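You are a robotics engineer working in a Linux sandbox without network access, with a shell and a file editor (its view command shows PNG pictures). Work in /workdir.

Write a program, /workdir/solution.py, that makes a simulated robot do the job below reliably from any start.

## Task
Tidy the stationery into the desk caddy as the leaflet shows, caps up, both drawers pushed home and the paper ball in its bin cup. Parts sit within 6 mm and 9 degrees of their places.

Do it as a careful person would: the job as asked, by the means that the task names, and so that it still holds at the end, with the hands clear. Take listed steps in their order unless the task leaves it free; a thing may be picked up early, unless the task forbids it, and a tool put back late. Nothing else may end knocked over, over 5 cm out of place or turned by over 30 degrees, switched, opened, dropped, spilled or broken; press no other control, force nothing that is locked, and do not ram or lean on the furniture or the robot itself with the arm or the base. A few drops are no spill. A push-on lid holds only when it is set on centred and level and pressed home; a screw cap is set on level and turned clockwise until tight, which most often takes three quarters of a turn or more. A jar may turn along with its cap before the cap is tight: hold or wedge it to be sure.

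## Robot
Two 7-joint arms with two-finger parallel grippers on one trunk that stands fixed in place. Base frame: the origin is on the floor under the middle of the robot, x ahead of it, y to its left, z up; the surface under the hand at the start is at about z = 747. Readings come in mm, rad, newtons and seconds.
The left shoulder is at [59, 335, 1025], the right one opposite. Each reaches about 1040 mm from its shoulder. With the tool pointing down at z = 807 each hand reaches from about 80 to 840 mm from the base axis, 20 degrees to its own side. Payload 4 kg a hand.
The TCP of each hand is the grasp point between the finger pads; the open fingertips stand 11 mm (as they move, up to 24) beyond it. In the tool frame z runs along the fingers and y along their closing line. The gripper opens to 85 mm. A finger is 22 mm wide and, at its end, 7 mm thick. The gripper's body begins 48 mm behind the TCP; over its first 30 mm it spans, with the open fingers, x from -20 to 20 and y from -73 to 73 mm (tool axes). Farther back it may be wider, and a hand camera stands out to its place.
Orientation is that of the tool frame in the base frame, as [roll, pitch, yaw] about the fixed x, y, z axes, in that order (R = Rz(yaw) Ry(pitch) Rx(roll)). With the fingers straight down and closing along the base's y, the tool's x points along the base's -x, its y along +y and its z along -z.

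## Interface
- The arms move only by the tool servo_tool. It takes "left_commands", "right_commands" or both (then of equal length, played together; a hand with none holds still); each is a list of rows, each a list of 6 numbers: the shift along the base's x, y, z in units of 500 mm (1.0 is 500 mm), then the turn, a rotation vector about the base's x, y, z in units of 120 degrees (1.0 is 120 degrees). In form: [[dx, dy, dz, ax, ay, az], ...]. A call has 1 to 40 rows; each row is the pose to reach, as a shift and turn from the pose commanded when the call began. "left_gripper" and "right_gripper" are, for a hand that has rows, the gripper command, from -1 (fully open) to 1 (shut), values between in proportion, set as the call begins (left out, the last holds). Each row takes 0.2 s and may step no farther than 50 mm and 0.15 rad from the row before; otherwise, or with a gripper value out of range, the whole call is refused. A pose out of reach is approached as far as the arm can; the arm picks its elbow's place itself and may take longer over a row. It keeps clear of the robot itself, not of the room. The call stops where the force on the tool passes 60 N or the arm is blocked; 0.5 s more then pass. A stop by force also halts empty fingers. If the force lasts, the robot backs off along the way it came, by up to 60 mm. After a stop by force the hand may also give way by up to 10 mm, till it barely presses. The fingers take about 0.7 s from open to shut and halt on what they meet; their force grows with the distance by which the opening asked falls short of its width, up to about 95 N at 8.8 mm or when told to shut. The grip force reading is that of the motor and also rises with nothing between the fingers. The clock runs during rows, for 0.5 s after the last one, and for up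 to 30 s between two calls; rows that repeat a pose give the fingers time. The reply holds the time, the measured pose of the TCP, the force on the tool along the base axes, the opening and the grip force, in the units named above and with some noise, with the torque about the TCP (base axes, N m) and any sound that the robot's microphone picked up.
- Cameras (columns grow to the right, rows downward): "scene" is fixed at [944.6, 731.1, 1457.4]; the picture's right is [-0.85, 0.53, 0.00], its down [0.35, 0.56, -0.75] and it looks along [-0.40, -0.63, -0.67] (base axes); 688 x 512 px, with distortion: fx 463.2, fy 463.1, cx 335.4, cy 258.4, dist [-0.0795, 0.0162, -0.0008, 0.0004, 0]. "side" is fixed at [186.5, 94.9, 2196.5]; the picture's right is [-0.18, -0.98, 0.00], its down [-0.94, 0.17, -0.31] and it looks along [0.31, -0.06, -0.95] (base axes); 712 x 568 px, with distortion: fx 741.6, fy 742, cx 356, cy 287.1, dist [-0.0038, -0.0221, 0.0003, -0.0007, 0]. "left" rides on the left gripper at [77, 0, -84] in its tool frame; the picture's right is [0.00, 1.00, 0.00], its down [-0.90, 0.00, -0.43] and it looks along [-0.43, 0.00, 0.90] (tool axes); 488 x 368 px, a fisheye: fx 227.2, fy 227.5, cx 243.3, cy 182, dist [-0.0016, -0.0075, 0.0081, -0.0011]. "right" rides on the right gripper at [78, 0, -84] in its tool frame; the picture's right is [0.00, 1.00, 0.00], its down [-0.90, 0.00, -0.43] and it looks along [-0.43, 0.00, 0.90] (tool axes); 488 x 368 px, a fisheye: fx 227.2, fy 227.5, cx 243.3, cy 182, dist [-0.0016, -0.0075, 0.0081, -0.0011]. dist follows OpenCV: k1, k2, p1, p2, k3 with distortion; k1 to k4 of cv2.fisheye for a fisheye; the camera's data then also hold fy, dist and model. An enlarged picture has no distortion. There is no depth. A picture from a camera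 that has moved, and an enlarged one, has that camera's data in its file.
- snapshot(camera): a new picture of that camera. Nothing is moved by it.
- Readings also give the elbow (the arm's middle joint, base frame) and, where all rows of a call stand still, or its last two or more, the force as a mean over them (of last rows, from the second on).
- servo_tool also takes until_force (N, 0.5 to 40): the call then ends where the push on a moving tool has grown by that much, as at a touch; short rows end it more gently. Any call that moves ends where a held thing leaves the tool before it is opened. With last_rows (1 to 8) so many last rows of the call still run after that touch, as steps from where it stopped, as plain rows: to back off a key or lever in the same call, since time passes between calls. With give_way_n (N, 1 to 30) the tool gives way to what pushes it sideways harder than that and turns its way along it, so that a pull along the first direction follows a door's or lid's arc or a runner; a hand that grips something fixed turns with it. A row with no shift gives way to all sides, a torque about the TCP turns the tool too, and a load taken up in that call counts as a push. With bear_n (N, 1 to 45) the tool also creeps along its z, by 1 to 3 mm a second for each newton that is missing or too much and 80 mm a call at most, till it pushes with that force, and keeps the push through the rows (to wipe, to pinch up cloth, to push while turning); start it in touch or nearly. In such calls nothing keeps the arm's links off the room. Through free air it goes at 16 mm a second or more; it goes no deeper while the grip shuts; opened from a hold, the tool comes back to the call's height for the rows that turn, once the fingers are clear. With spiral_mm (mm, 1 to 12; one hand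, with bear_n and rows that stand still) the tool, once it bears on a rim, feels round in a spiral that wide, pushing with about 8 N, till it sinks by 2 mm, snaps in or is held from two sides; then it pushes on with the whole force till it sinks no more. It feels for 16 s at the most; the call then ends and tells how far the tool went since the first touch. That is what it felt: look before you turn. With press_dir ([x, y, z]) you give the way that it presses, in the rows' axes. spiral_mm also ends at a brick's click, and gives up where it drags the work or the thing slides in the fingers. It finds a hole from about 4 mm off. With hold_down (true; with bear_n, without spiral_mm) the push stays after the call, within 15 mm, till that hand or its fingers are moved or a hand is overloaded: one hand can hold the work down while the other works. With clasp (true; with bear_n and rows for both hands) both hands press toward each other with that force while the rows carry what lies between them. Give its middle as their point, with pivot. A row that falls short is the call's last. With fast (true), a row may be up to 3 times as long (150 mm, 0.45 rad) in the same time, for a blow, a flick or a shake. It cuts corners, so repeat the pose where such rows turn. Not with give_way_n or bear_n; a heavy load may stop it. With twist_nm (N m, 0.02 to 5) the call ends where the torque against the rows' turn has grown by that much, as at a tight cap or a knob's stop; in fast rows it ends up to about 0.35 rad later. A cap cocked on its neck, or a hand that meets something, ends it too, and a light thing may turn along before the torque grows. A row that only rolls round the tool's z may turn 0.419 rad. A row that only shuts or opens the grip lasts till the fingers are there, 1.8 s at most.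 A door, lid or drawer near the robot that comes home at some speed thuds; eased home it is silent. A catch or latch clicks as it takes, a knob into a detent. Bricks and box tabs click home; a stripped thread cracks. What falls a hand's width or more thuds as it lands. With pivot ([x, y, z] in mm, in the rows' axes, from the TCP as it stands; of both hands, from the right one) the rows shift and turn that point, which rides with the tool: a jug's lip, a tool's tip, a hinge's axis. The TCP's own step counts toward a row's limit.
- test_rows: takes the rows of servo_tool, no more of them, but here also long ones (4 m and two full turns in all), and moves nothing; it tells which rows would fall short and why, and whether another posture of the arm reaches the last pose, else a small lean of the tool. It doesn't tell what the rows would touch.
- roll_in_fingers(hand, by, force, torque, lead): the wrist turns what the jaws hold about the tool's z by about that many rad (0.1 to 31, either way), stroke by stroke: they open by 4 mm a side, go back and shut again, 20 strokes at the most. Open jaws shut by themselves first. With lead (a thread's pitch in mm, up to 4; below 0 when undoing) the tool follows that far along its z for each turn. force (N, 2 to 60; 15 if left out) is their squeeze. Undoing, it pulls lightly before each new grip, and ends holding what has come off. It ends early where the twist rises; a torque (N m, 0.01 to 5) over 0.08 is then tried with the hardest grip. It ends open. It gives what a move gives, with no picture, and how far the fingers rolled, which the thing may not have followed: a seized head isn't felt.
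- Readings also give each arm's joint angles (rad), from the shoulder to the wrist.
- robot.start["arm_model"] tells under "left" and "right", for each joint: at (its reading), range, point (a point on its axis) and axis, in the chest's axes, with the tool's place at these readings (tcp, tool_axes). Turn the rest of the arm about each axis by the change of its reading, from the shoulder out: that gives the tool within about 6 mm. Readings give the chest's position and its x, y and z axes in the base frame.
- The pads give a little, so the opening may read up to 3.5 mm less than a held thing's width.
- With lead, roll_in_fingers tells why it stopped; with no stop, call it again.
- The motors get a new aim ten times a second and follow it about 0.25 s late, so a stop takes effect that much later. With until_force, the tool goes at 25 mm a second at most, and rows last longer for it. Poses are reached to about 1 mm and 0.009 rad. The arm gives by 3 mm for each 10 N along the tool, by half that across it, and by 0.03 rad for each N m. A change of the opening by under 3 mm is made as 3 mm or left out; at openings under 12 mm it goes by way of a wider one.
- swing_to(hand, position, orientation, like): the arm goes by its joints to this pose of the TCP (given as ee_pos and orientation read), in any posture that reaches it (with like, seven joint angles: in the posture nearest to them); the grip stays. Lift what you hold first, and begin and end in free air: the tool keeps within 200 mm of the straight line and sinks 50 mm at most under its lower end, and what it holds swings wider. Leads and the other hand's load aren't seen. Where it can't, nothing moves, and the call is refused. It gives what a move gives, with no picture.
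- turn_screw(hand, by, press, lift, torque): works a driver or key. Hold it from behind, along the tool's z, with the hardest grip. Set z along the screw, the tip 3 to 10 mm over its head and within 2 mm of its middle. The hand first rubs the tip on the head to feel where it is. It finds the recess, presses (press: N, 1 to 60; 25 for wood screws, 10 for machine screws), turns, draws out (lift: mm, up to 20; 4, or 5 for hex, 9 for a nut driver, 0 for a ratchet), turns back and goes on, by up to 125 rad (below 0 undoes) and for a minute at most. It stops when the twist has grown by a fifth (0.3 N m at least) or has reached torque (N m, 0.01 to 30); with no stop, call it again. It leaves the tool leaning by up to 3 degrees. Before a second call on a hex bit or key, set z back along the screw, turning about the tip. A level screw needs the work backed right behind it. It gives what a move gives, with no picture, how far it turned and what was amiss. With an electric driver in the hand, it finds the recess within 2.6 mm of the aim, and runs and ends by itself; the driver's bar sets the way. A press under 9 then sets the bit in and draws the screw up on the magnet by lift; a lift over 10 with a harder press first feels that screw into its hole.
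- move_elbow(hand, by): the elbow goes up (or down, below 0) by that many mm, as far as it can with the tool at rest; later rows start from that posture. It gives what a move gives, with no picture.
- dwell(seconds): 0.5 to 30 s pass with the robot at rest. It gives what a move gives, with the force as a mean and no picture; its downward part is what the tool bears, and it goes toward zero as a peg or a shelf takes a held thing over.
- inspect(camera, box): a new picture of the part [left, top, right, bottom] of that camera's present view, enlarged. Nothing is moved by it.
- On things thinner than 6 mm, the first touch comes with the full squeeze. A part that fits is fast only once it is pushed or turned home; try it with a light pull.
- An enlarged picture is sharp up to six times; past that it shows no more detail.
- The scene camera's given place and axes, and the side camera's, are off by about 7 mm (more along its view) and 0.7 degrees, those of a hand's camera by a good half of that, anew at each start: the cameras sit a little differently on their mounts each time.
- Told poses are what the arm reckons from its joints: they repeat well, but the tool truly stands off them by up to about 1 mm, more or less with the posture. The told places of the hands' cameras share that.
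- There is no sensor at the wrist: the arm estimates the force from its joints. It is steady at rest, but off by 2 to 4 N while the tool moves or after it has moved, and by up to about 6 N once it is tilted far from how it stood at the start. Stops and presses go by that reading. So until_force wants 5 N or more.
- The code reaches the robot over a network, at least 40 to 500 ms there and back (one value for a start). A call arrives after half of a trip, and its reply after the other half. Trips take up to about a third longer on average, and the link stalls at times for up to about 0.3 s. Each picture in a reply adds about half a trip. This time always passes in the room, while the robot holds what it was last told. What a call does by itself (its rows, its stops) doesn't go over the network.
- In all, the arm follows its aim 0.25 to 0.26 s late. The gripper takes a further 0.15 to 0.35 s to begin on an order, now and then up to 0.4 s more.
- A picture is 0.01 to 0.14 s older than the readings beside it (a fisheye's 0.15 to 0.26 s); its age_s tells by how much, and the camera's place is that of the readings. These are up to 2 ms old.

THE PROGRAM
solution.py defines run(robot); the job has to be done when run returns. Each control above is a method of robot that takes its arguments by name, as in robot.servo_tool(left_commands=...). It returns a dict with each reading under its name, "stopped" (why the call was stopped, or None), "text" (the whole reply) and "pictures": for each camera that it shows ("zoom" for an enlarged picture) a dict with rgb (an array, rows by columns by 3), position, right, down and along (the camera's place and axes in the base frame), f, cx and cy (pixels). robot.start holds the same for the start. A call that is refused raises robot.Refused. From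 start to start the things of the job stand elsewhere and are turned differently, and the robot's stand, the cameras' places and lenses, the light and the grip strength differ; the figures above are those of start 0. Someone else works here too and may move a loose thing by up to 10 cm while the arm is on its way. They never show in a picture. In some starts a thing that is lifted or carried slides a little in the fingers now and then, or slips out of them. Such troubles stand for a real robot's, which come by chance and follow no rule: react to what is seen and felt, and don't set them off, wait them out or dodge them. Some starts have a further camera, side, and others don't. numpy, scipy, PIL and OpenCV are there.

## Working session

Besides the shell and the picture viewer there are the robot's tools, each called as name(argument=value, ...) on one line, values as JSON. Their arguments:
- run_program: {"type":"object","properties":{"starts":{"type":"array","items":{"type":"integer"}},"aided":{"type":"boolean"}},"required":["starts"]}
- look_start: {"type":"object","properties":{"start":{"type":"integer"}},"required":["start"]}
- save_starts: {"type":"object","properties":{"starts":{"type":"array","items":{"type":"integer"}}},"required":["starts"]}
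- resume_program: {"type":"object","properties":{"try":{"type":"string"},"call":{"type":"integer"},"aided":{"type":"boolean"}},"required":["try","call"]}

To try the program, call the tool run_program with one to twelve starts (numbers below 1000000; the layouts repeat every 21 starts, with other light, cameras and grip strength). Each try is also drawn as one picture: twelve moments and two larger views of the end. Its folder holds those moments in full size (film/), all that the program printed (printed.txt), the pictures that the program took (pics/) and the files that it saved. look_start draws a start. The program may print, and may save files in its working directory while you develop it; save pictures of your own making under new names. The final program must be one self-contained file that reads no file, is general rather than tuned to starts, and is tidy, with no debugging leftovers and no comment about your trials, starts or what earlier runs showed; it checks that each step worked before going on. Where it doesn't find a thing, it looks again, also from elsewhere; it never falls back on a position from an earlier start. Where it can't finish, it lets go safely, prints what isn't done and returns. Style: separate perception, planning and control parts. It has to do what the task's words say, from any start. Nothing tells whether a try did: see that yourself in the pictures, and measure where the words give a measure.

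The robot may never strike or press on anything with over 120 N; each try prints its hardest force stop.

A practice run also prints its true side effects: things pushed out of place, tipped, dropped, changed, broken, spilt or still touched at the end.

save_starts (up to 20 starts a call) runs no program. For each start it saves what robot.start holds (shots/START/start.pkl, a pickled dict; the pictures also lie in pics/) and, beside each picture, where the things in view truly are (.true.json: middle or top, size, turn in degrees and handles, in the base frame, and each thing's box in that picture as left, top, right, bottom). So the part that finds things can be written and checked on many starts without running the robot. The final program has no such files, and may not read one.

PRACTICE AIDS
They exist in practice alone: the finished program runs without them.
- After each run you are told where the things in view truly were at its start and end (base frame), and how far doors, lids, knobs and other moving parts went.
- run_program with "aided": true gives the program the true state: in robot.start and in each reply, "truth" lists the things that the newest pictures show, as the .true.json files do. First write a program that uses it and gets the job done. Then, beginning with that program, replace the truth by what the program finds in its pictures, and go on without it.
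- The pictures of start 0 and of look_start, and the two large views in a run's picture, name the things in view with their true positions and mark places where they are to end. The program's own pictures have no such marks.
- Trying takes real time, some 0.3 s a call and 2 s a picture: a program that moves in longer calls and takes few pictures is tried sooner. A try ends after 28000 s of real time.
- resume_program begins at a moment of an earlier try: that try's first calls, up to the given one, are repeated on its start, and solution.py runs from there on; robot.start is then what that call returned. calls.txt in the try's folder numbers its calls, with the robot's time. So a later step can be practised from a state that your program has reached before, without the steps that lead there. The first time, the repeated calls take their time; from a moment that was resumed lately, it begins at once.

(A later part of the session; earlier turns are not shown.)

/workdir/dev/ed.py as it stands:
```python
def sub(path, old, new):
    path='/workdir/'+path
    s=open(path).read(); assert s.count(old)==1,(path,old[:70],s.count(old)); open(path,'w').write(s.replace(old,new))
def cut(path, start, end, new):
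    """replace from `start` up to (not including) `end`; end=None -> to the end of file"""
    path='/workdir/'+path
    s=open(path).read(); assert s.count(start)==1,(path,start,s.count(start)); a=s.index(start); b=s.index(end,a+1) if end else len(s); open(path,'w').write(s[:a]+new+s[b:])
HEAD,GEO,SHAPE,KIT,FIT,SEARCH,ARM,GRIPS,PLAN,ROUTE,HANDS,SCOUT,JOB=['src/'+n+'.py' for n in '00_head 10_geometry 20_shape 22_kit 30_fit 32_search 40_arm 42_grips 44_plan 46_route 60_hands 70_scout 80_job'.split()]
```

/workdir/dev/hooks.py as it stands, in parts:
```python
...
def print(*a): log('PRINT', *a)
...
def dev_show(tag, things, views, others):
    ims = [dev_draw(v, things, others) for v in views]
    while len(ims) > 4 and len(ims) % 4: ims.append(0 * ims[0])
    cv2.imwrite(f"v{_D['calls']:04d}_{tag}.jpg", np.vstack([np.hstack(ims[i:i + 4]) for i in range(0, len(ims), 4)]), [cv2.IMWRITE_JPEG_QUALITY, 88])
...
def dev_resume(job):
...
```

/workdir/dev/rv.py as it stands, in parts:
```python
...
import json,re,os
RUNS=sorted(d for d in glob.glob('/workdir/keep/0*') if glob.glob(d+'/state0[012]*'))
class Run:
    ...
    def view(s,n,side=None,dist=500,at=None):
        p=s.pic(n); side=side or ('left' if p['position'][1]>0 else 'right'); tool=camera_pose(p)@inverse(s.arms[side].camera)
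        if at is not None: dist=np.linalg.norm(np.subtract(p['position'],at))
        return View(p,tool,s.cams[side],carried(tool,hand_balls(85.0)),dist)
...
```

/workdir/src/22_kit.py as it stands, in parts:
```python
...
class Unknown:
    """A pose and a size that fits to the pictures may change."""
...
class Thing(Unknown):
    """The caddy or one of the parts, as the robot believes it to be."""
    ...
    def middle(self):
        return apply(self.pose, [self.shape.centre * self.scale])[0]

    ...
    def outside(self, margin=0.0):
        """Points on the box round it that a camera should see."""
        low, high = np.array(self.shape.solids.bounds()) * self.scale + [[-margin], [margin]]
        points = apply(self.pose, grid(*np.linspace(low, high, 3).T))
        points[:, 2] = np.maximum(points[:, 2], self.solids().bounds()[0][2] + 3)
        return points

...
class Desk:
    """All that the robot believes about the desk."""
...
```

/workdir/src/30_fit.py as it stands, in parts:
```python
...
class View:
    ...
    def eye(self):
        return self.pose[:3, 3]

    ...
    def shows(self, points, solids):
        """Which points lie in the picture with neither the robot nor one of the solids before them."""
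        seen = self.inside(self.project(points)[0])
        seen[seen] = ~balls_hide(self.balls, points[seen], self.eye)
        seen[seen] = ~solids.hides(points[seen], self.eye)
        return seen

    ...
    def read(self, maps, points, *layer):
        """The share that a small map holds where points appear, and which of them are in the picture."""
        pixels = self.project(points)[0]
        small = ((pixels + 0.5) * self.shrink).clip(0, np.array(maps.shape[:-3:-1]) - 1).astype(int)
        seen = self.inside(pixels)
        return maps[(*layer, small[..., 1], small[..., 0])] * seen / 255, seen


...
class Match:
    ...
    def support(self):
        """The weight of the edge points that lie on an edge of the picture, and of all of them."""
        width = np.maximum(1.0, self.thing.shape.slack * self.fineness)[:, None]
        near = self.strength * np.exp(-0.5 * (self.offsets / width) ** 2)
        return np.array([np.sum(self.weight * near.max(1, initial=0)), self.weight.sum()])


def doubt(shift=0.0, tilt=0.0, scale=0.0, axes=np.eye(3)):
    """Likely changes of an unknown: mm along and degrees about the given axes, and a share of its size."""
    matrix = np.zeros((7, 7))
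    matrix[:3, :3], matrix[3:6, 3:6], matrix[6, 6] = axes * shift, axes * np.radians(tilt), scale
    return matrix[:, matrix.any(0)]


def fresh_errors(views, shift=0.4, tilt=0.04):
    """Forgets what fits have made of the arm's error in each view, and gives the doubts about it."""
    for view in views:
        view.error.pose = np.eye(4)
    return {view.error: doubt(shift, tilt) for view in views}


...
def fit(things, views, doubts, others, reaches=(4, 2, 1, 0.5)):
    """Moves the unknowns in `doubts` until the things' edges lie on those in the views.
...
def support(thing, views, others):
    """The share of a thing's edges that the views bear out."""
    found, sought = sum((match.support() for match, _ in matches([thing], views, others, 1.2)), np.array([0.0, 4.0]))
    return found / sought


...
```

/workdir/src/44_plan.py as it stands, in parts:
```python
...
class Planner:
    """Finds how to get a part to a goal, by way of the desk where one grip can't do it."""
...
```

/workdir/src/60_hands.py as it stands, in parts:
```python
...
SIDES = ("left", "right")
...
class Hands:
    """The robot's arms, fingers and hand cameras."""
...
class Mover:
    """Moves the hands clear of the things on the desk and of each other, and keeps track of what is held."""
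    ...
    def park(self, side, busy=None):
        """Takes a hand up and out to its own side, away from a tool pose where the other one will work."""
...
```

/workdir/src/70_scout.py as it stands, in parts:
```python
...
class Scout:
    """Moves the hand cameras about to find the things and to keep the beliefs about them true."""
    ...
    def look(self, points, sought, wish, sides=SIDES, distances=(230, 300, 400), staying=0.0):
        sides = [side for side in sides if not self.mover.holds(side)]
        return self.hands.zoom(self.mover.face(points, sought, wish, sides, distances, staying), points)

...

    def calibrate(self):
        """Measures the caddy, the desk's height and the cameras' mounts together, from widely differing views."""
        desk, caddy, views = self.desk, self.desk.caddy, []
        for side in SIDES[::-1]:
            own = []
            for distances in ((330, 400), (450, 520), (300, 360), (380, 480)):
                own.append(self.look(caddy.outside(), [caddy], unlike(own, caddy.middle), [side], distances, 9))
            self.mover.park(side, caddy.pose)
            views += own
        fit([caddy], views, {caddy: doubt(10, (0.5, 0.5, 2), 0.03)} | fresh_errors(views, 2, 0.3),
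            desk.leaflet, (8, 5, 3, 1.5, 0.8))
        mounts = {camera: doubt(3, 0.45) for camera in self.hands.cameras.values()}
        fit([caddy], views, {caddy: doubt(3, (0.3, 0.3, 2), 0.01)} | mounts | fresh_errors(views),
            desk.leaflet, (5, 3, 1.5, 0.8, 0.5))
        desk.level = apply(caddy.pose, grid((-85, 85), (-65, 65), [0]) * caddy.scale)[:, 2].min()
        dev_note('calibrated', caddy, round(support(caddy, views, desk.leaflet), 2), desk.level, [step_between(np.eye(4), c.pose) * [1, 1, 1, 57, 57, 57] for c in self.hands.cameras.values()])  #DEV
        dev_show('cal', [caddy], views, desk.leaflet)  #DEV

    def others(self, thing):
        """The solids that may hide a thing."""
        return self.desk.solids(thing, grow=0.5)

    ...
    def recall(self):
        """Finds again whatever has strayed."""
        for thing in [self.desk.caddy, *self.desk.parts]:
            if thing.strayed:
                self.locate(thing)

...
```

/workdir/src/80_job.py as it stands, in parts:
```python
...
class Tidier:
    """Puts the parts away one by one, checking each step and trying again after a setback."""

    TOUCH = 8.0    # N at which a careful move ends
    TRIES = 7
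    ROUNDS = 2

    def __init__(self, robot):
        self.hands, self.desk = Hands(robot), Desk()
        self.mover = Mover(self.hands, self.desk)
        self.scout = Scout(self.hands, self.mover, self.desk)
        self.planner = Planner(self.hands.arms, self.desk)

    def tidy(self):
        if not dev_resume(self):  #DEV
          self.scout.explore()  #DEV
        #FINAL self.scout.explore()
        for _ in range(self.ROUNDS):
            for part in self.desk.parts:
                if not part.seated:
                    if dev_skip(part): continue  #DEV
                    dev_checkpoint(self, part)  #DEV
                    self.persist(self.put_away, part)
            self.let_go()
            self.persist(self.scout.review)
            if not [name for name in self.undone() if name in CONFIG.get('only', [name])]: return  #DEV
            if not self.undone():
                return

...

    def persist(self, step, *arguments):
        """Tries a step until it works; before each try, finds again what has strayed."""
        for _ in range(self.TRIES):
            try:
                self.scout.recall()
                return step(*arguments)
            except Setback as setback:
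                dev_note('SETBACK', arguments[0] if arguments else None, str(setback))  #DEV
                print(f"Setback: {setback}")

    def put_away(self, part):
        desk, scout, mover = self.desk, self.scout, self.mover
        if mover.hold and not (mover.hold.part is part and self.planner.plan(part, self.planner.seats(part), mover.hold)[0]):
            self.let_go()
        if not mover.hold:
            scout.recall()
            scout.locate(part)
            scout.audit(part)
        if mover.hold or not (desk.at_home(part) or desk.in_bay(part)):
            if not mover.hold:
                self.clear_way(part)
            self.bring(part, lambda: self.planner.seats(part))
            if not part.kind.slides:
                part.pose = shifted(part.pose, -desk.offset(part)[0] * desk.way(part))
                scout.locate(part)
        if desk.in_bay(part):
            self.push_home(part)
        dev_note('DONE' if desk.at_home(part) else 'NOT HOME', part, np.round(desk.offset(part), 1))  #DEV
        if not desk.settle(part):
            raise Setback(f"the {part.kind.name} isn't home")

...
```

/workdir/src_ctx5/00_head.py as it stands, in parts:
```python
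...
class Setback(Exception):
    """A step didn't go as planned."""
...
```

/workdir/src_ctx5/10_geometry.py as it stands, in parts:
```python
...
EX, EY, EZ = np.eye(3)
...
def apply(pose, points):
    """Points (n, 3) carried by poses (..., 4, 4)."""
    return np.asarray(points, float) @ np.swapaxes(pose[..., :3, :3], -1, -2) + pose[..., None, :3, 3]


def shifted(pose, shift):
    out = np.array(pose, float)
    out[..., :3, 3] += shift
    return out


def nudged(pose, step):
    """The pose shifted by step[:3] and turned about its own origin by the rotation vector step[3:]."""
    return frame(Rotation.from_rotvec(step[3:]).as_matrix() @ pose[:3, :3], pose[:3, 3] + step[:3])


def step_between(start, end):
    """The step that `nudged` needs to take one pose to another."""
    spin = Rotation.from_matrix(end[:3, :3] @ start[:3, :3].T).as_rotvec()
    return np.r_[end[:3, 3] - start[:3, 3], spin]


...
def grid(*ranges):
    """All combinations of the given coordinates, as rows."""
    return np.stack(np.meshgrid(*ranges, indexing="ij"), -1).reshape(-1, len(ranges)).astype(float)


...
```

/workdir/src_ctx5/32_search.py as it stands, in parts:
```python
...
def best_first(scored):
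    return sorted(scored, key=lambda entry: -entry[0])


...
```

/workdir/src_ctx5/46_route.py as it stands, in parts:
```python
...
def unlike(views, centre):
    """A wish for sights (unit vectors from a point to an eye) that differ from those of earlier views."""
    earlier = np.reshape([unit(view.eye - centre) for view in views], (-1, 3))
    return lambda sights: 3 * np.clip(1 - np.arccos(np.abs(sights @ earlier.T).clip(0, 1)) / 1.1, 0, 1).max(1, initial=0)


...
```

View /workdir/my/a.png

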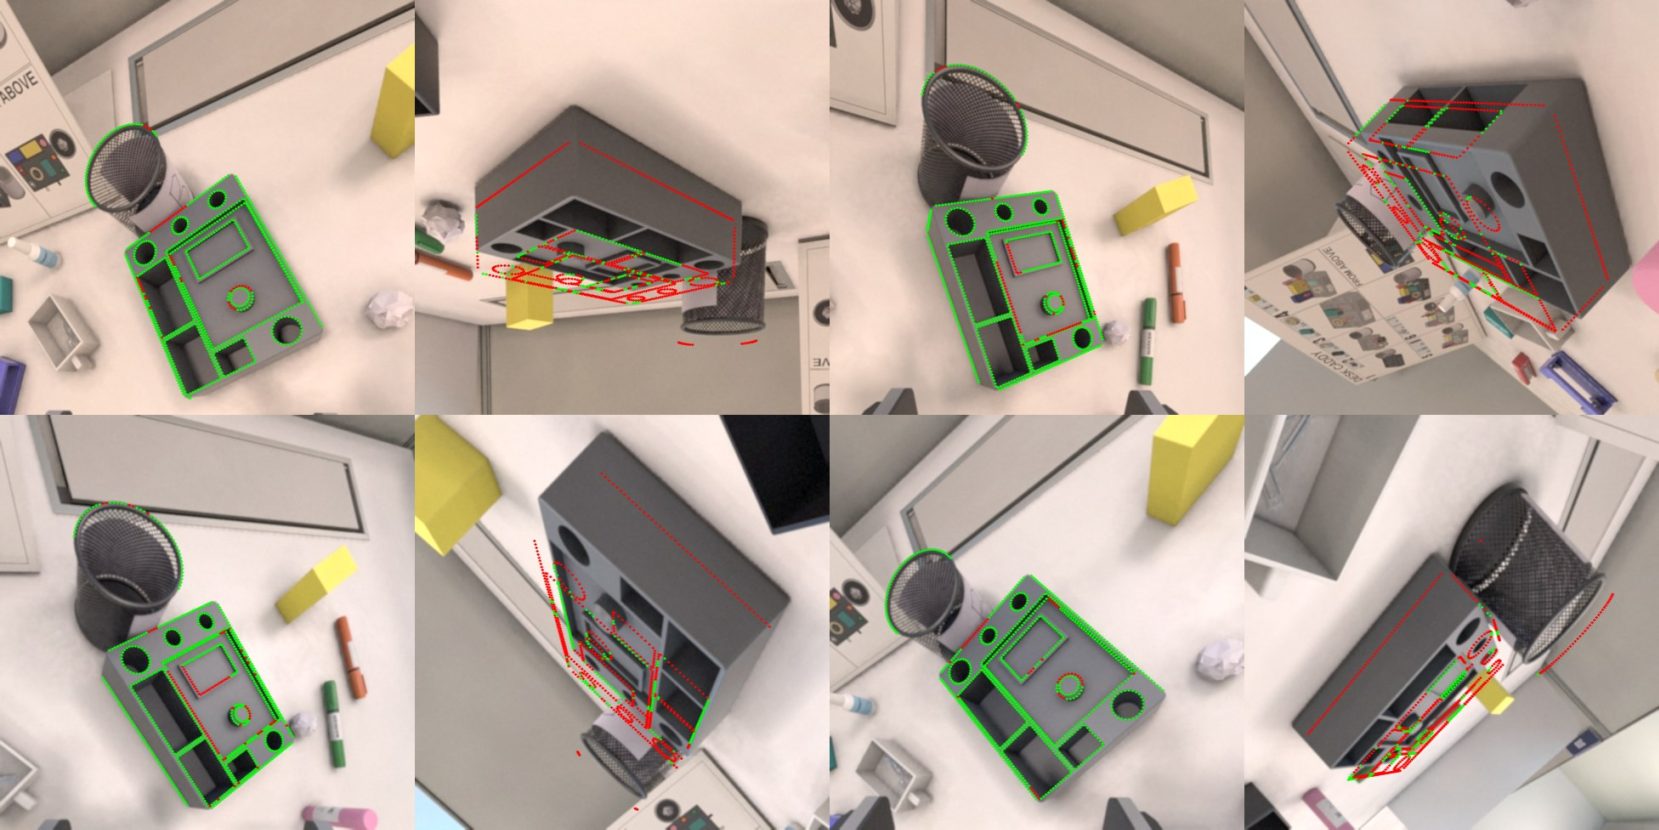

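```bash
cd /workdir && sed -i "s#RUNS=sorted(d for d in glob.glob('/workdir/keep/0\*') if glob.glob(d+'/state0\[012\]\*'))#RUNS=sorted(d for d in glob.glob('/workdir/keep/0*') if glob.glob(d+'/state0*'))#" dev/rv.py && python3 - <<'EOF'
exec(open('/workdir/dev/ed.py').read())
cut(SCOUT,"    def calibrate(self):","    def others(self",'''    def calibrate(self):
        """Measures the caddy, the desk's height and the cameras' mounts together, from widely differing views."""
        desk, caddy, views = self.desk, self.desk.caddy, []
        for side in SIDES[::-1]:
            own = []
            for distances in ((330, 400), (450, 520), (300, 360), (380, 480)):
                own.append(self.look(caddy.outside(), [caddy], unlike(own, caddy.middle), [side], distances, 9))
            self.mover.park(side, caddy.pose)
            views += own
        score = fit_mounts(caddy, views, desk.leaflet)
        desk.level = apply(caddy.pose, grid((-85, 85), (-65, 65), [0]) * caddy.scale)[:, 2].min()
        dev_note('calibrated', caddy, round(score, 2), desk.level, [step_between(np.eye(4), c.pose) * [1, 1, 1, 57, 57, 57] for c in self.hands.cameras.values()])  #DEV
        dev_show('cal', [caddy], views, desk.leaflet)  #DEV
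        return score

''')
open('/workdir/'+FIT,'a').write('''

def fit_mounts(caddy, views, others):
    """Fits the caddy and the cameras' mounts to the views, from several heights; gives the support of the poorer views."""
    cameras = list(dict.fromkeys(view.camera for view in views))
    first, ranked = [(unknown, unknown.pose, unknown.scale) for unknown in [caddy, *cameras]], []

    def restore(state):
        for unknown, unknown.pose, unknown.scale in state:
            pass

    for lift in (0, -7, 7, -14, 14):
        restore(first)
        caddy.pose = shifted(caddy.pose, lift * EZ)
        fit([caddy], views, {caddy: doubt(10, (0.5, 0.5, 2), 0.03)} | fresh_errors(views, 3, 0.4), others, (14, 8, 5, 3, 1.5))
        doubts = {caddy: doubt(3, (0.3, 0.3, 2), 0.01)} | {camera: doubt(3, 0.45) for camera in cameras}
        fit([caddy], views, doubts | fresh_errors(views), others, (8, 5, 3, 1.5, 0.8, 0.5))
        score = np.mean(sorted(support(caddy, [view], others) for view in views)[:len(views) // 2])
        ranked.append((score, [(unknown, unknown.pose, unknown.scale) for unknown in doubts]))
        if DBG: print('   ',lift,round(score,2),end='')
        if score > 0.62 and not DBG:
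            break
    score, best = best_first(ranked)[0]
    restore(best)
    return score
''')
EOF
cat > dev/t_cal.py <<'EOF'
exec(open('/workdir/dev/rv.py').read())
DBG=int(sys.argv[3])
def dev_note(*a): pass
rng=np.random.default_rng(1)
for d in RUNS[int(sys.argv[1])::2]:
    R=Run(d); ref={h:(c.pose if R.n!=73 else np.eye(4)) for h,c in R.cams.items()}; T=R.true['caddy']
    tiles=R.tiles(); views=[R.view(n,SIDES[i<4],at=T.middle) for i,n in enumerate(R.nums[12:20])]
    for trial in range(int(sys.argv[2])):
        for h,c in R.cams.items(): c.pose=nudged(ref[h],rng.normal(0,1,6)*np.r_[[4]*3,[np.radians(.45)]*3]) if trial else np.eye(4)
        g=Thing(T.kind,shifted(T.pose,[0,0,750-R.Z])); vs=[v for v in tiles if v.shows(g.middle[None],R.leaflet)[0]]
        for v in tiles+views: v.error=Unknown()
        fit([g],vs,{g:doubt(10,(0.5,0.5,3),0.03)}|fresh_errors(vs,2,0.3),R.leaflet,(8,5,3,1.5))
        e0=g.middle-T.middle; t0=time.time(); sc=fit_mounts(g,views,R.leaflet)
        print(' ',R.n,e0.round(),'->',(g.middle-T.middle).round(1),round(g.scale/T.scale,3),round(sc,2),round(time.time()-t0),'s',flush=True)
        if not trial and R.n==73: ref={h:c.pose for h,c in R.cams.items()}
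EOF
export OMP_NUM_THREADS=1; python3 dev/t_cal.py 0 2 1 > /tmp/o0 2>&1 & python3 dev/t_cal.py 1 2 1 > /tmp/o1 2>&1; wait; cat /tmp/o0 /tmp/o1
```

```text
    0 0.76    -7 0.76    7 0.76    -14 0.76    14 0.76  63 [ 1. -1. -4.] -> [-0.1  0.2  0.2] 1.001 0.76 4 s
    0 0.76    -7 0.76    7 0.76    -14 0.76    14 0.64  63 [ 1. -3. -1.] -> [-0.   0.2  0.1] 1.001 0.76 4 s
    0 0.68    -7 0.68    7 0.68    -14 0.68    14 0.68  66 [-1. -0.  2.] -> [ 1.6  0.  -0.6] 1.001 0.68 4 s
    0 0.68    -7 0.68    7 0.68    -14 0.68    14 0.68  66 [ 1.  2. -2.] -> [ 1.4  0.1 -0.5] 0.999 0.68 4 s
    0 0.76    -7 0.76    7 0.76    -14 0.76    14 0.76  69 [ 1.  3. -8.] -> [1.  0.1 0.3] 0.992 0.76 4 s
    0 0.44    -7 0.53    7 0.56    -14 0.53    14 0.45  69 [  2.   8. -12.] -> [ 1.4  1.6 -1.7] 0.987 0.56 4 s
    0 0.77    -7 0.77    7 0.77    -14 0.77    14 0.77  68 [-1. -1. -2.] -> [-0.9 -0.3 -0.4] 1.002 0.77 4 s
    0 0.77    -7 0.77    7 0.77    -14 0.63    14 0.77  68 [-1.  4. -3.] -> [-0.9 -0.2 -0.4] 1.0 0.77 4 s
    0 0.8    -7 0.8    7 0.8    -14 0.8    14 0.8  70 [-2.  1.  1.] -> [-0.2  0.2 -0.1] 1.001 0.8 4 s
    0 0.8    -7 0.8    7 0.68    -14 0.8    14 0.22  70 [-2.  0.  7.] -> [-0.2  0.1 -0.3] 0.999 0.8 4 s
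    0 0.22    -7 0.76    7 0.2    -14 0.76    14 0.21  73 [ 4. -2.  9.] -> [-0.3 -0.1  2.3] 1.013 0.76 4 s
    0 0.22    -7 0.24    7 0.2    -14 0.76    14 0.26  73 [-1. -4. 17.] -> [-0.6 -0.1  2.4] 1.014 0.76 4 s
    0 0.76    -7 0.76    7 0.76    -14 0.76    14 0.76  78 [ 2.  1. -4.] -> [-1.2  0.8  0.2] 0.999 0.76 4 s
    0 0.76    -7 0.32    7 0.76    -14 0.25    14 0.76  78 [-5.  3. -7.] -> [-1.3  0.9  0.2] 0.998 0.76 4 s
    0 0.75    -7 0.75    7 0.75    -14 0.75    14 0.75  65 [ 3. -0. -5.] -> [ 0.8  0.1 -0.1] 1.001 0.75 5 s
    0 0.75    -7 0.75    7 0.75    -14 0.75    14 0.65  65 [ 0. -1. -3.] -> [ 1.5  0.  -0.7] 1.001 0.75 5 s
    0 0.73    -7 0.64    7 0.73    -14 0.64    14 0.73  67 [-2.  1. -6.] -> [-1.7  0.8  0.7] 0.992 0.73 4 s
    0 0.73    -7 0.73    7 0.73    -14 0.63    14 0.73  67 [ 0.  2. -4.] -> [-1.7  0.8  0.8] 0.994 0.73 4 s
    0 0.76    -7 0.76    7 0.76    -14 0.76    14 0.76  79 [ 0. -3. -5.] -> [-0.4 -0.3  0.1] 0.99 0.76 5 s
    0 0.57    -7 0.44    7 0.52    -14 0.26    14 0.41  79 [-3.  8. -5.] -> [-1.7  1.9 -0.3] 0.997 0.57 4 s
    0 0.82    -7 0.82    7 0.82    -14 0.82    14 0.58  71 [-2.  3.  7.] -> [ 1.2 -0.1  0.1] 1.008 0.82 4 s
    0 0.82    -7 0.82    7 0.82    -14 0.82    14 0.78  71 [-3.  5.  2.] -> [ 1.3 -0.1 -0. ] 1.009 0.82 4 s
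    0 0.78    -7 0.78    7 0.78    -14 0.78    14 0.5  72 [ 4. -2.  3.] -> [ 0.  -0.5  0.5] 1.006 0.78 4 s
    0 0.78    -7 0.78    7 0.67    -14 0.78    14 0.66  72 [-0.  1.  4.] -> [ 0.  -0.5  0.3] 1.002 0.78 4 s
    0 0.71    -7 0.71    7 0.71    -14 0.71    14 0.71  75 [ 2. -1. -3.] -> [0.4 0.9 0.3] 1.0 0.71 4 s
    0 0.71    -7 0.71    7 0.71    -14 0.71    14 0.71  75 [ 2. -3.  2.] -> [0.4 0.9 0.5] 1.006 0.71 4 s
    0 0.71    -7 0.71    7 0.71    -14 0.71    14 0.71  80 [ 1.  2. -4.] -> [-2.  -0.9  1.3] 1.002 0.71 4 s
    0 0.7    -7 0.7    7 0.7    -14 0.7    14 0.7  80 [-4.  2.  3.] -> [-2.2 -0.8  1.4] 1.001 0.7 4 s
```

```bash
cd /workdir && python3 - <<'EOF'
exec(open('/workdir/dev/ed.py').read())
cut(FIT,"def fit_mounts(",None,'''def fit_mounts(caddy, views, others):
    """Fits the caddy and the cameras' mounts to the views, from several heights; gives the support of the poorer views."""
    doubts = {caddy: doubt(10, (0.3, 0.3, 2), 0.03)} | {view.camera: doubt(3, 0.45) for view in views}

    def state():
        return [(unknown.pose, unknown.scale) for unknown in doubts]

    def restore(values):
        for unknown, (pose, scale) in zip(doubts, values):
            unknown.pose, unknown.scale = pose, scale

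    first, ranked = state(), []
    for lift in (0, -7, 7, -14, 14):
        restore(first)
        caddy.pose = shifted(caddy.pose, lift * EZ)
        fit([caddy], views, doubts | fresh_errors(views, 2, 0.3), others, (14, 8, 5, 3, 1.5))
        fit([caddy], views, doubts | fresh_errors(views), others, (8, 5, 3, 1.5, 0.8, 0.5))
        ranked.append((np.mean(sorted(support(caddy, [view], others) for view in views)[:4]), state()))
        if DBG: print('   ',lift,round(ranked[-1][0],2),end='')
    score, best = best_first(ranked)[0]
    restore(best)
    return score
''')
EOF
sed -i 's/sc=fit_mounts(g,views,R.leaflet)/ex=[v for v in tiles if v.shows(g.outside(),R.leaflet).mean()>.8]*int(sys.argv[4]); sc=fit_mounts(g,views+ex,R.leaflet); print(len(ex),end="")/' dev/t_cal.py
export OMP_NUM_THREADS=1; python3 dev/t_cal.py 0 2 1 1 > /tmp/o0 2>&1 & python3 dev/t_cal.py 1 2 1 1 > /tmp/o1 2>&1; wait; cat /tmp/o0 /tmp/o1 | sed 's/  */ /g'
```

```text
 0 0.76 -7 0.76 7 0.76 -14 0.76 14 0.761 63 [ 1. -1. -4.] -> [-0.1 0.2 0.2] 1.002 0.76 5 s
 0 0.76 -7 0.76 7 0.76 -14 0.76 14 0.761 63 [ 1. -3. -1.] -> [-0.1 0.2 0.2] 1.002 0.76 6 s
 0 0.68 -7 0.68 7 0.68 -14 0.68 14 0.681 66 [-1. -0. 2.] -> [ 1.8 0. -0.8] 1.002 0.68 5 s
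 0 0.68 -7 0.68 7 0.68 -14 0.68 14 0.681 66 [ 1. 2. -2.] -> [ 1.8 -0. -0.8] 1.001 0.68 5 s
 0 0.76 -7 0.76 7 0.76 -14 0.76 14 0.761 69 [ 1. 3. -8.] -> [1.1 0.1 0.4] 0.999 0.76 5 s
 0 0.56 -7 0.54 7 0.76 -14 0.55 14 0.761 69 [ 2. 8. -12.] -> [1.1 0.1 0.5] 1.001 0.76 5 s
 0 0.77 -7 0.77 7 0.77 -14 0.77 14 0.770 68 [-1. -1. -2.] -> [-0.9 -0.3 -0.5] 1.001 0.77 4 s
 0 0.77 -7 0.77 7 0.77 -14 0.65 14 0.770 68 [-1. 4. -3.] -> [-0.8 -0.3 -0.5] 1.0 0.77 4 s
 0 0.8 -7 0.8 7 0.8 -14 0.8 14 0.81 70 [-2. 1. 1.] -> [-0.3 0.2 -0.1] 1.0 0.8 5 s
 0 0.8 -7 0.8 7 0.8 -14 0.8 14 0.221 70 [-2. 0. 7.] -> [-0.3 0.1 -0.2] 0.999 0.8 5 s
 0 0.26 -7 0.76 7 0.23 -14 0.76 14 0.220 73 [ 4. -2. 9.] -> [-0.5 -0.1 2.3] 1.011 0.76 4 s
 0 0.35 -7 0.76 7 0.23 -14 0.76 14 0.220 73 [-0. -4. 16.] -> [-0.6 -0.1 2.4] 1.012 0.76 4 s
 0 0.76 -7 0.76 7 0.76 -14 0.76 14 0.760 78 [ 2. 1. -4.] -> [-1.2 0.8 0.2] 0.999 0.76 4 s
 0 0.76 -7 0.51 7 0.76 -14 0.2 14 0.760 78 [-5. 3. -7.] -> [-1.2 0.8 0.2] 0.999 0.76 5 s
 0 0.73 -7 0.73 7 0.73 -14 0.73 14 0.732 65 [ 3. -0. -5.] -> [ 1.3 0. -0.4] 1.006 0.73 6 s
 0 0.73 -7 0.73 7 0.73 -14 0.73 14 0.732 65 [ 0. -1. -3.] -> [ 1.7 -0. -0.8] 1.005 0.73 6 s
 0 0.73 -7 0.73 7 0.73 -14 0.64 14 0.731 67 [-2. 1. -6.] -> [-1.6 0.7 0.7] 0.997 0.73 5 s
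 0 0.73 -7 0.73 7 0.73 -14 0.73 14 0.731 67 [ 0. 2. -4.] -> [-1.6 0.7 0.7] 0.998 0.73 5 s
 0 0.76 -7 0.76 7 0.76 -14 0.76 14 0.760 79 [ 0. -3. -5.] -> [ 0.3 -0.3 -0.3] 0.995 0.76 5 s
 0 0.76 -7 0.76 7 0.76 -14 0.28 14 0.760 79 [-3. 8. -5.] -> [ 0.3 -0.3 -0.3] 0.997 0.76 5 s
 0 0.81 -7 0.81 7 0.81 -14 0.81 14 0.532 71 [-2. 3. 7.] -> [ 1.1 -0.3 -0.1] 1.002 0.81 6 s
 0 0.81 -7 0.81 7 0.81 -14 0.81 14 0.812 71 [-3. 5. 2.] -> [ 1.1 -0.2 -0.1] 1.002 0.81 5 s
 0 0.78 -7 0.78 7 0.78 -14 0.78 14 0.521 72 [ 4. -2. 3.] -> [-0.1 -0.5 0.5] 1.002 0.78 5 s
 0 0.78 -7 0.78 7 0.78 -14 0.78 14 0.781 72 [-0. 1. 4.] -> [-0.1 -0.5 0.4] 1.0 0.78 5 s
 0 0.71 -7 0.71 7 0.71 -14 0.71 14 0.711 75 [ 2. -1. -3.] -> [0.3 0.9 0.3] 1.001 0.71 5 s
 0 0.71 -7 0.71 7 0.71 -14 0.71 14 0.711 75 [ 2. -3. 2.] -> [0.3 0.9 0.5] 1.004 0.71 5 s
 0 0.69 -7 0.69 7 0.69 -14 0.69 14 0.71 80 [ 1. 2. -4.] -> [-1.9 -0.8 1.1] 1.0 0.7 5 s
 0 0.7 -7 0.7 7 0.7 -14 0.7 14 0.71 80 [-4. 2. 3.] -> [-2. -0.8 1.2] 1.0 0.7 5 s
```

```bash
cd /workdir && python3 - <<'EOF'
exec(open('/workdir/dev/ed.py').read())
sub(FIT,"        if DBG: print('   ',lift,round(ranked[-1][0],2),end='')\n","")
sub(SCOUT,'''        dev_show('cal', [caddy], views, desk.leaflet)  #DEV
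        return score
''','''        dev_show('cal', [caddy], views, desk.leaflet)  #DEV
        if score < 0.5:
            for camera in self.hands.cameras.values():
                camera.pose = np.eye(4)
            raise Setback("the views of the caddy don't agree")
        desk.level = apply(caddy.pose, grid((-85, 85), (-65, 65), [0]) * caddy.scale)[:, 2].min()
''')
sub(SCOUT,'''        desk.level = apply(caddy.pose, grid((-85, 85), (-65, 65), [0]) * caddy.scale)[:, 2].min()
        dev_note('calibrated', caddy, round(score, 2), desk.level,''','''        dev_note('calibrated', caddy, round(score, 2), caddy.pose[2, 3].round(1),''')
cut(JOB,"    TRIES = 7","        for _ in range(self.ROUNDS)",'''    TRIES = 8
    ROUNDS = 3
    PATIENCE = 3600.0  #DEV
    #FINAL PATIENCE = 5400.0    # s, after which no further try is begun

    def __init__(self, robot):
        self.hands, self.desk = Hands(robot), Desk()
        self.mover = Mover(self.hands, self.desk)
        self.scout = Scout(self.hands, self.mover, self.desk)
        self.planner = Planner(self.hands.arms, self.desk)

    def tidy(self):
        if not dev_resume(self) and not self.persist(self.scout.explore):  #DEV
        #FINAL if not self.persist(self.scout.explore):
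            return
''')
cut(JOB,"    def persist(self","    def put_away",'''    def persist(self, step, *arguments):
        """Tries a step until it works, and gives whether it did; before each try, finds again what has strayed."""
        for _ in range(self.TRIES):
            if self.hands.reading["time_s"] > self.PATIENCE:
                raise Setback("too many setbacks")
            try:
                self.scout.recall()
                step(*arguments)
                return True
            except Setback as setback:
                dev_note('SETBACK', arguments[0] if arguments else None, str(setback))  #DEV
                print(f"Setback: {setback}")
        return False

''')
EOF
sed -n '/^ 79[0-9] /,/^ 84[0-9] /p' runs/025_start78/log.txt | cut -c1-200
```

```text
 790   1433    line  l 1 [0. 0. 0.] [385.2 273.  787.1] F [0.4, 0.6, 0.9] w 20.5 19.0 17.8 
 791   1435    line  l 5 [ 0.04 -0.29 45.11] [385.2 273.5 831.8] F [-0.2, 0.3, -2.7] w 20.5 18.4  
 793   1436 held stapler 0.83 [-0.37 -0.    0.38  0.57  0.2   0.41] False | err [ 0.29 -0.63  0.59] dyaw 0 tilt 0
 793   1436 plan stapler 4.4 l90/w20@[520. 113. 833.] > r15/w20@[520.  88. 850.] > r15/w20@[ 551. -123.  857.]out0 rt 1333
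 794   1441    swing l [598.4 284.6 820.8] qerr 0.03 perr 0.6 18.7 
 795   1444    swing l [666.4 172.7 842.7] qerr 0.04 perr 0.6 18.8 
 796   1447    swing l [556.9  95.4 895. ] qerr 0.03 perr 0.5 18.7 
 797   1449    swing l [519.7 113.2 877.8] qerr 0.02 perr 0.5 18.9 
 800   1454    swing r [ 533.  -204.   895.8] qerr 0.02 perr 0.5 0.1 
 801   1457    swing r [ 524.2 -128.1  904.1] qerr 0.01 perr 0.2 0.0 
 802   1460    swing r [539.1 -65.4 916.1] qerr 0.0 perr 0.3 0.1 
 803   1463    swing r [557.8 -33.6 919.7] qerr 0.04 perr 0.2 0.0 
 805   1464 held stapler 0.78 [-0.59 -0.05  0.48  0.49  0.05  0.31] False | err [-0.72  0.23 -0.2 ] dyaw 26 tilt 89
 806   1468    line  l 11 [  0.73   0.2  -41.58] [520.5 113.4 836.3] F [0.1, 2.7, 1.5] w 20.5 18.2  
 807   1470    line  l 5 [-0.01 -0.06 -4.43] [520.4 113.3 832.7] F [0.8, 2.1, 0.7] w 20.5 18.8  
 808   1471    line  l 1 [0. 0. 0.] [520.4 113.3 832.8] F [0.8, 2.1, 1.5] w 29.7 0.0 29.8 
 809   1473    line  l 7 [-0.05 55.08  0.44] [520.4 168.7 832.4] F [-0.3, 1.7, 1.7] w 29.7 0.0  
 809   1473 plan stapler 0.6 r15/w20@[520.  88. 850.] > r15/w20@[ 551. -123.  857.]out0 rt 1364
 810   1475    line  r 1 [0. 0. 0.] [557.8 -33.6 919.7] F [-1.1, -3.2, -2.6] w 29.7 0.1 29.8 
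 811   1476    line  l 2 [-0.09 -0.22 19.92] [520.4 168.2 853. ] F [-0.1, 1.8, 0.0] w 29.7 0.2  
 812   1479    swing l [ 725.6  260.3 1031.5] qerr 0.02 perr 0.4 0.1 
 813   1482    swing l [ 829.9  552.5 1294.8] qerr 0.08 perr 0.5 0.1 
 814   1486    swing l [ 615.   705.3 1448.4] qerr 0.06 perr 66.2 4.9 
 815   1488    swing l [ 584.7  704.3 1461.5] qerr 0.81 perr 275.4 0.8 stopped (left hand): the arm was blocked; the commanded pose is now the measured one
 815   1488 SETBACK stapler the left arm was stopped: stopped (left hand): the arm was blocked; the commanded pose is now the measured one | err [ -0.16   0.06 -45.17] dyaw 134 tilt 89
 815   1488 PRINT Setback: the left arm was stopped: stopped (left hand): the arm was blocked; the commanded pose is now the measured one
 818   1493    swing r [515.8  15.5 891. ] qerr 0.0 perr 0.6 0.0 
 819   1495    swing r [535.   84.5 962.4] qerr 0.03 perr 0.2 0.1 
 821   1497 examine stapler True [(0.75)] | err [-1.    0.84  0.58] dyaw 179 tilt 90
 822   1497 glance paper ball 0.64 2.7 0.0 | err [-2.31  0.45 -0.13] dyaw 84 tilt 0
 822   1497 plan stapler 0.6 r15/w20@[520.  88. 850.] > r15/w20@[ 551. -123.  857.]out0 rt 1380
 823   1499    line  r 1 [0. 0. 0.] [535.   84.3 962.1] F [-0.3, 0.4, 0.0] w 29.7 0.2 29.8 
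 824   1502    swing r [533.6  82.8 945.1] qerr 0.04 perr 0.5 0.0 
 825   1505    swing r [530.9  81.4 930.3] qerr 0.05 perr 0.4 0.1 
 826   1509    swing r [527.2  79.3 918.6] qerr 0.03 perr 0.6 0.1 
 827   1512    swing r [523.3  77.5 909.6] qerr 0.05 perr 0.3 0.0 
 828   1515    swing r [520.   73.4 903.4] qerr 0.03 perr 0.6 0.0 
 830   1516 glance stapler 0.85 0.9 0.3 | err [-1.    0.84  0.58] dyaw 179 tilt 90
 831   1521    line  r 14 [ -0.78  13.84 -53.39] [519.3  87.5 849.1] F [1.4, -0.8, 3.4] w 29.7 0.1  
 832   1522    line  r 1 [0. 0. 0.] [519.2  86.8 850. ] F [0.5, -2.6, 0.9] w 20.5 18.4 17.8 
 833   1524    line  r 5 [-0.12 -0.57 45.52] [519.1  86.7 894.7] F [0.9, -1.9, -1.9] w 20.5 18.5  
 835   1525 held stapler 0.79 [-0.11 -1.03  0.93 -0.04  0.1  -0.15] False | err [-0.95 -0.66  0.1 ] dyaw -73 tilt 90
 835   1525 plan stapler 0.1 r15/w20@[ 551. -123.  856.]out0 rt 1399
 836   1527    swing r [ 551.2   78.7 1021.6] qerr 0.01 perr 0.7 18.7 
 837   1531    swing r [ 551.2 -123.6  973.8] qerr 0.01 perr 0.9 18.1 
 840   1535    swing l [ 677.6  256.7 1180.9] qerr 0.02 perr 0.3 0.0 
```

```bash
cd /workdir && wc -l src/*.py && grep -n "def fence" -A45 src/22_kit.py
```

```text
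    19 src/00_head.py
   151 src/10_geometry.py
   128 src/20_shape.py
   395 src/22_kit.py
   332 src/30_fit.py
   154 src/32_search.py
   146 src/40_arm.py
    86 src/42_grips.py
   306 src/44_plan.py
   107 src/46_route.py
   276 src/60_hands.py
   282 src/70_scout.py
   293 src/80_job.py
  2675 total
386:    def fence(self, things, headroom=0.0):
387-        """Keeps the hands over the part of the desk where those things lie, and so far above it."""
388-        self.ground = np.array([thing.middle[:2] for thing in things])
389-        low, high, top = self.ground.min(0), self.ground.max(0), self.level + 420
390-        far = max(high[0] + 130, self.caddy.middle[0] + 290, 930)
391-        self.unseen = (block((far, -1500, 0), (2000, 1500, top)) + block((-500, -1500, 0), (170, 1500, top - 200))
392-                       + block((0, -1500, 0), (2000, min(low[1] - 210, -560), top))
393-                       + block((0, max(high[1] + 300, 620), 0), (2000, 1500, top)))
394-        if headroom:
395-            self.unseen += block((0, -1500, 0), (2000, 1500, self.level + headroom))
```

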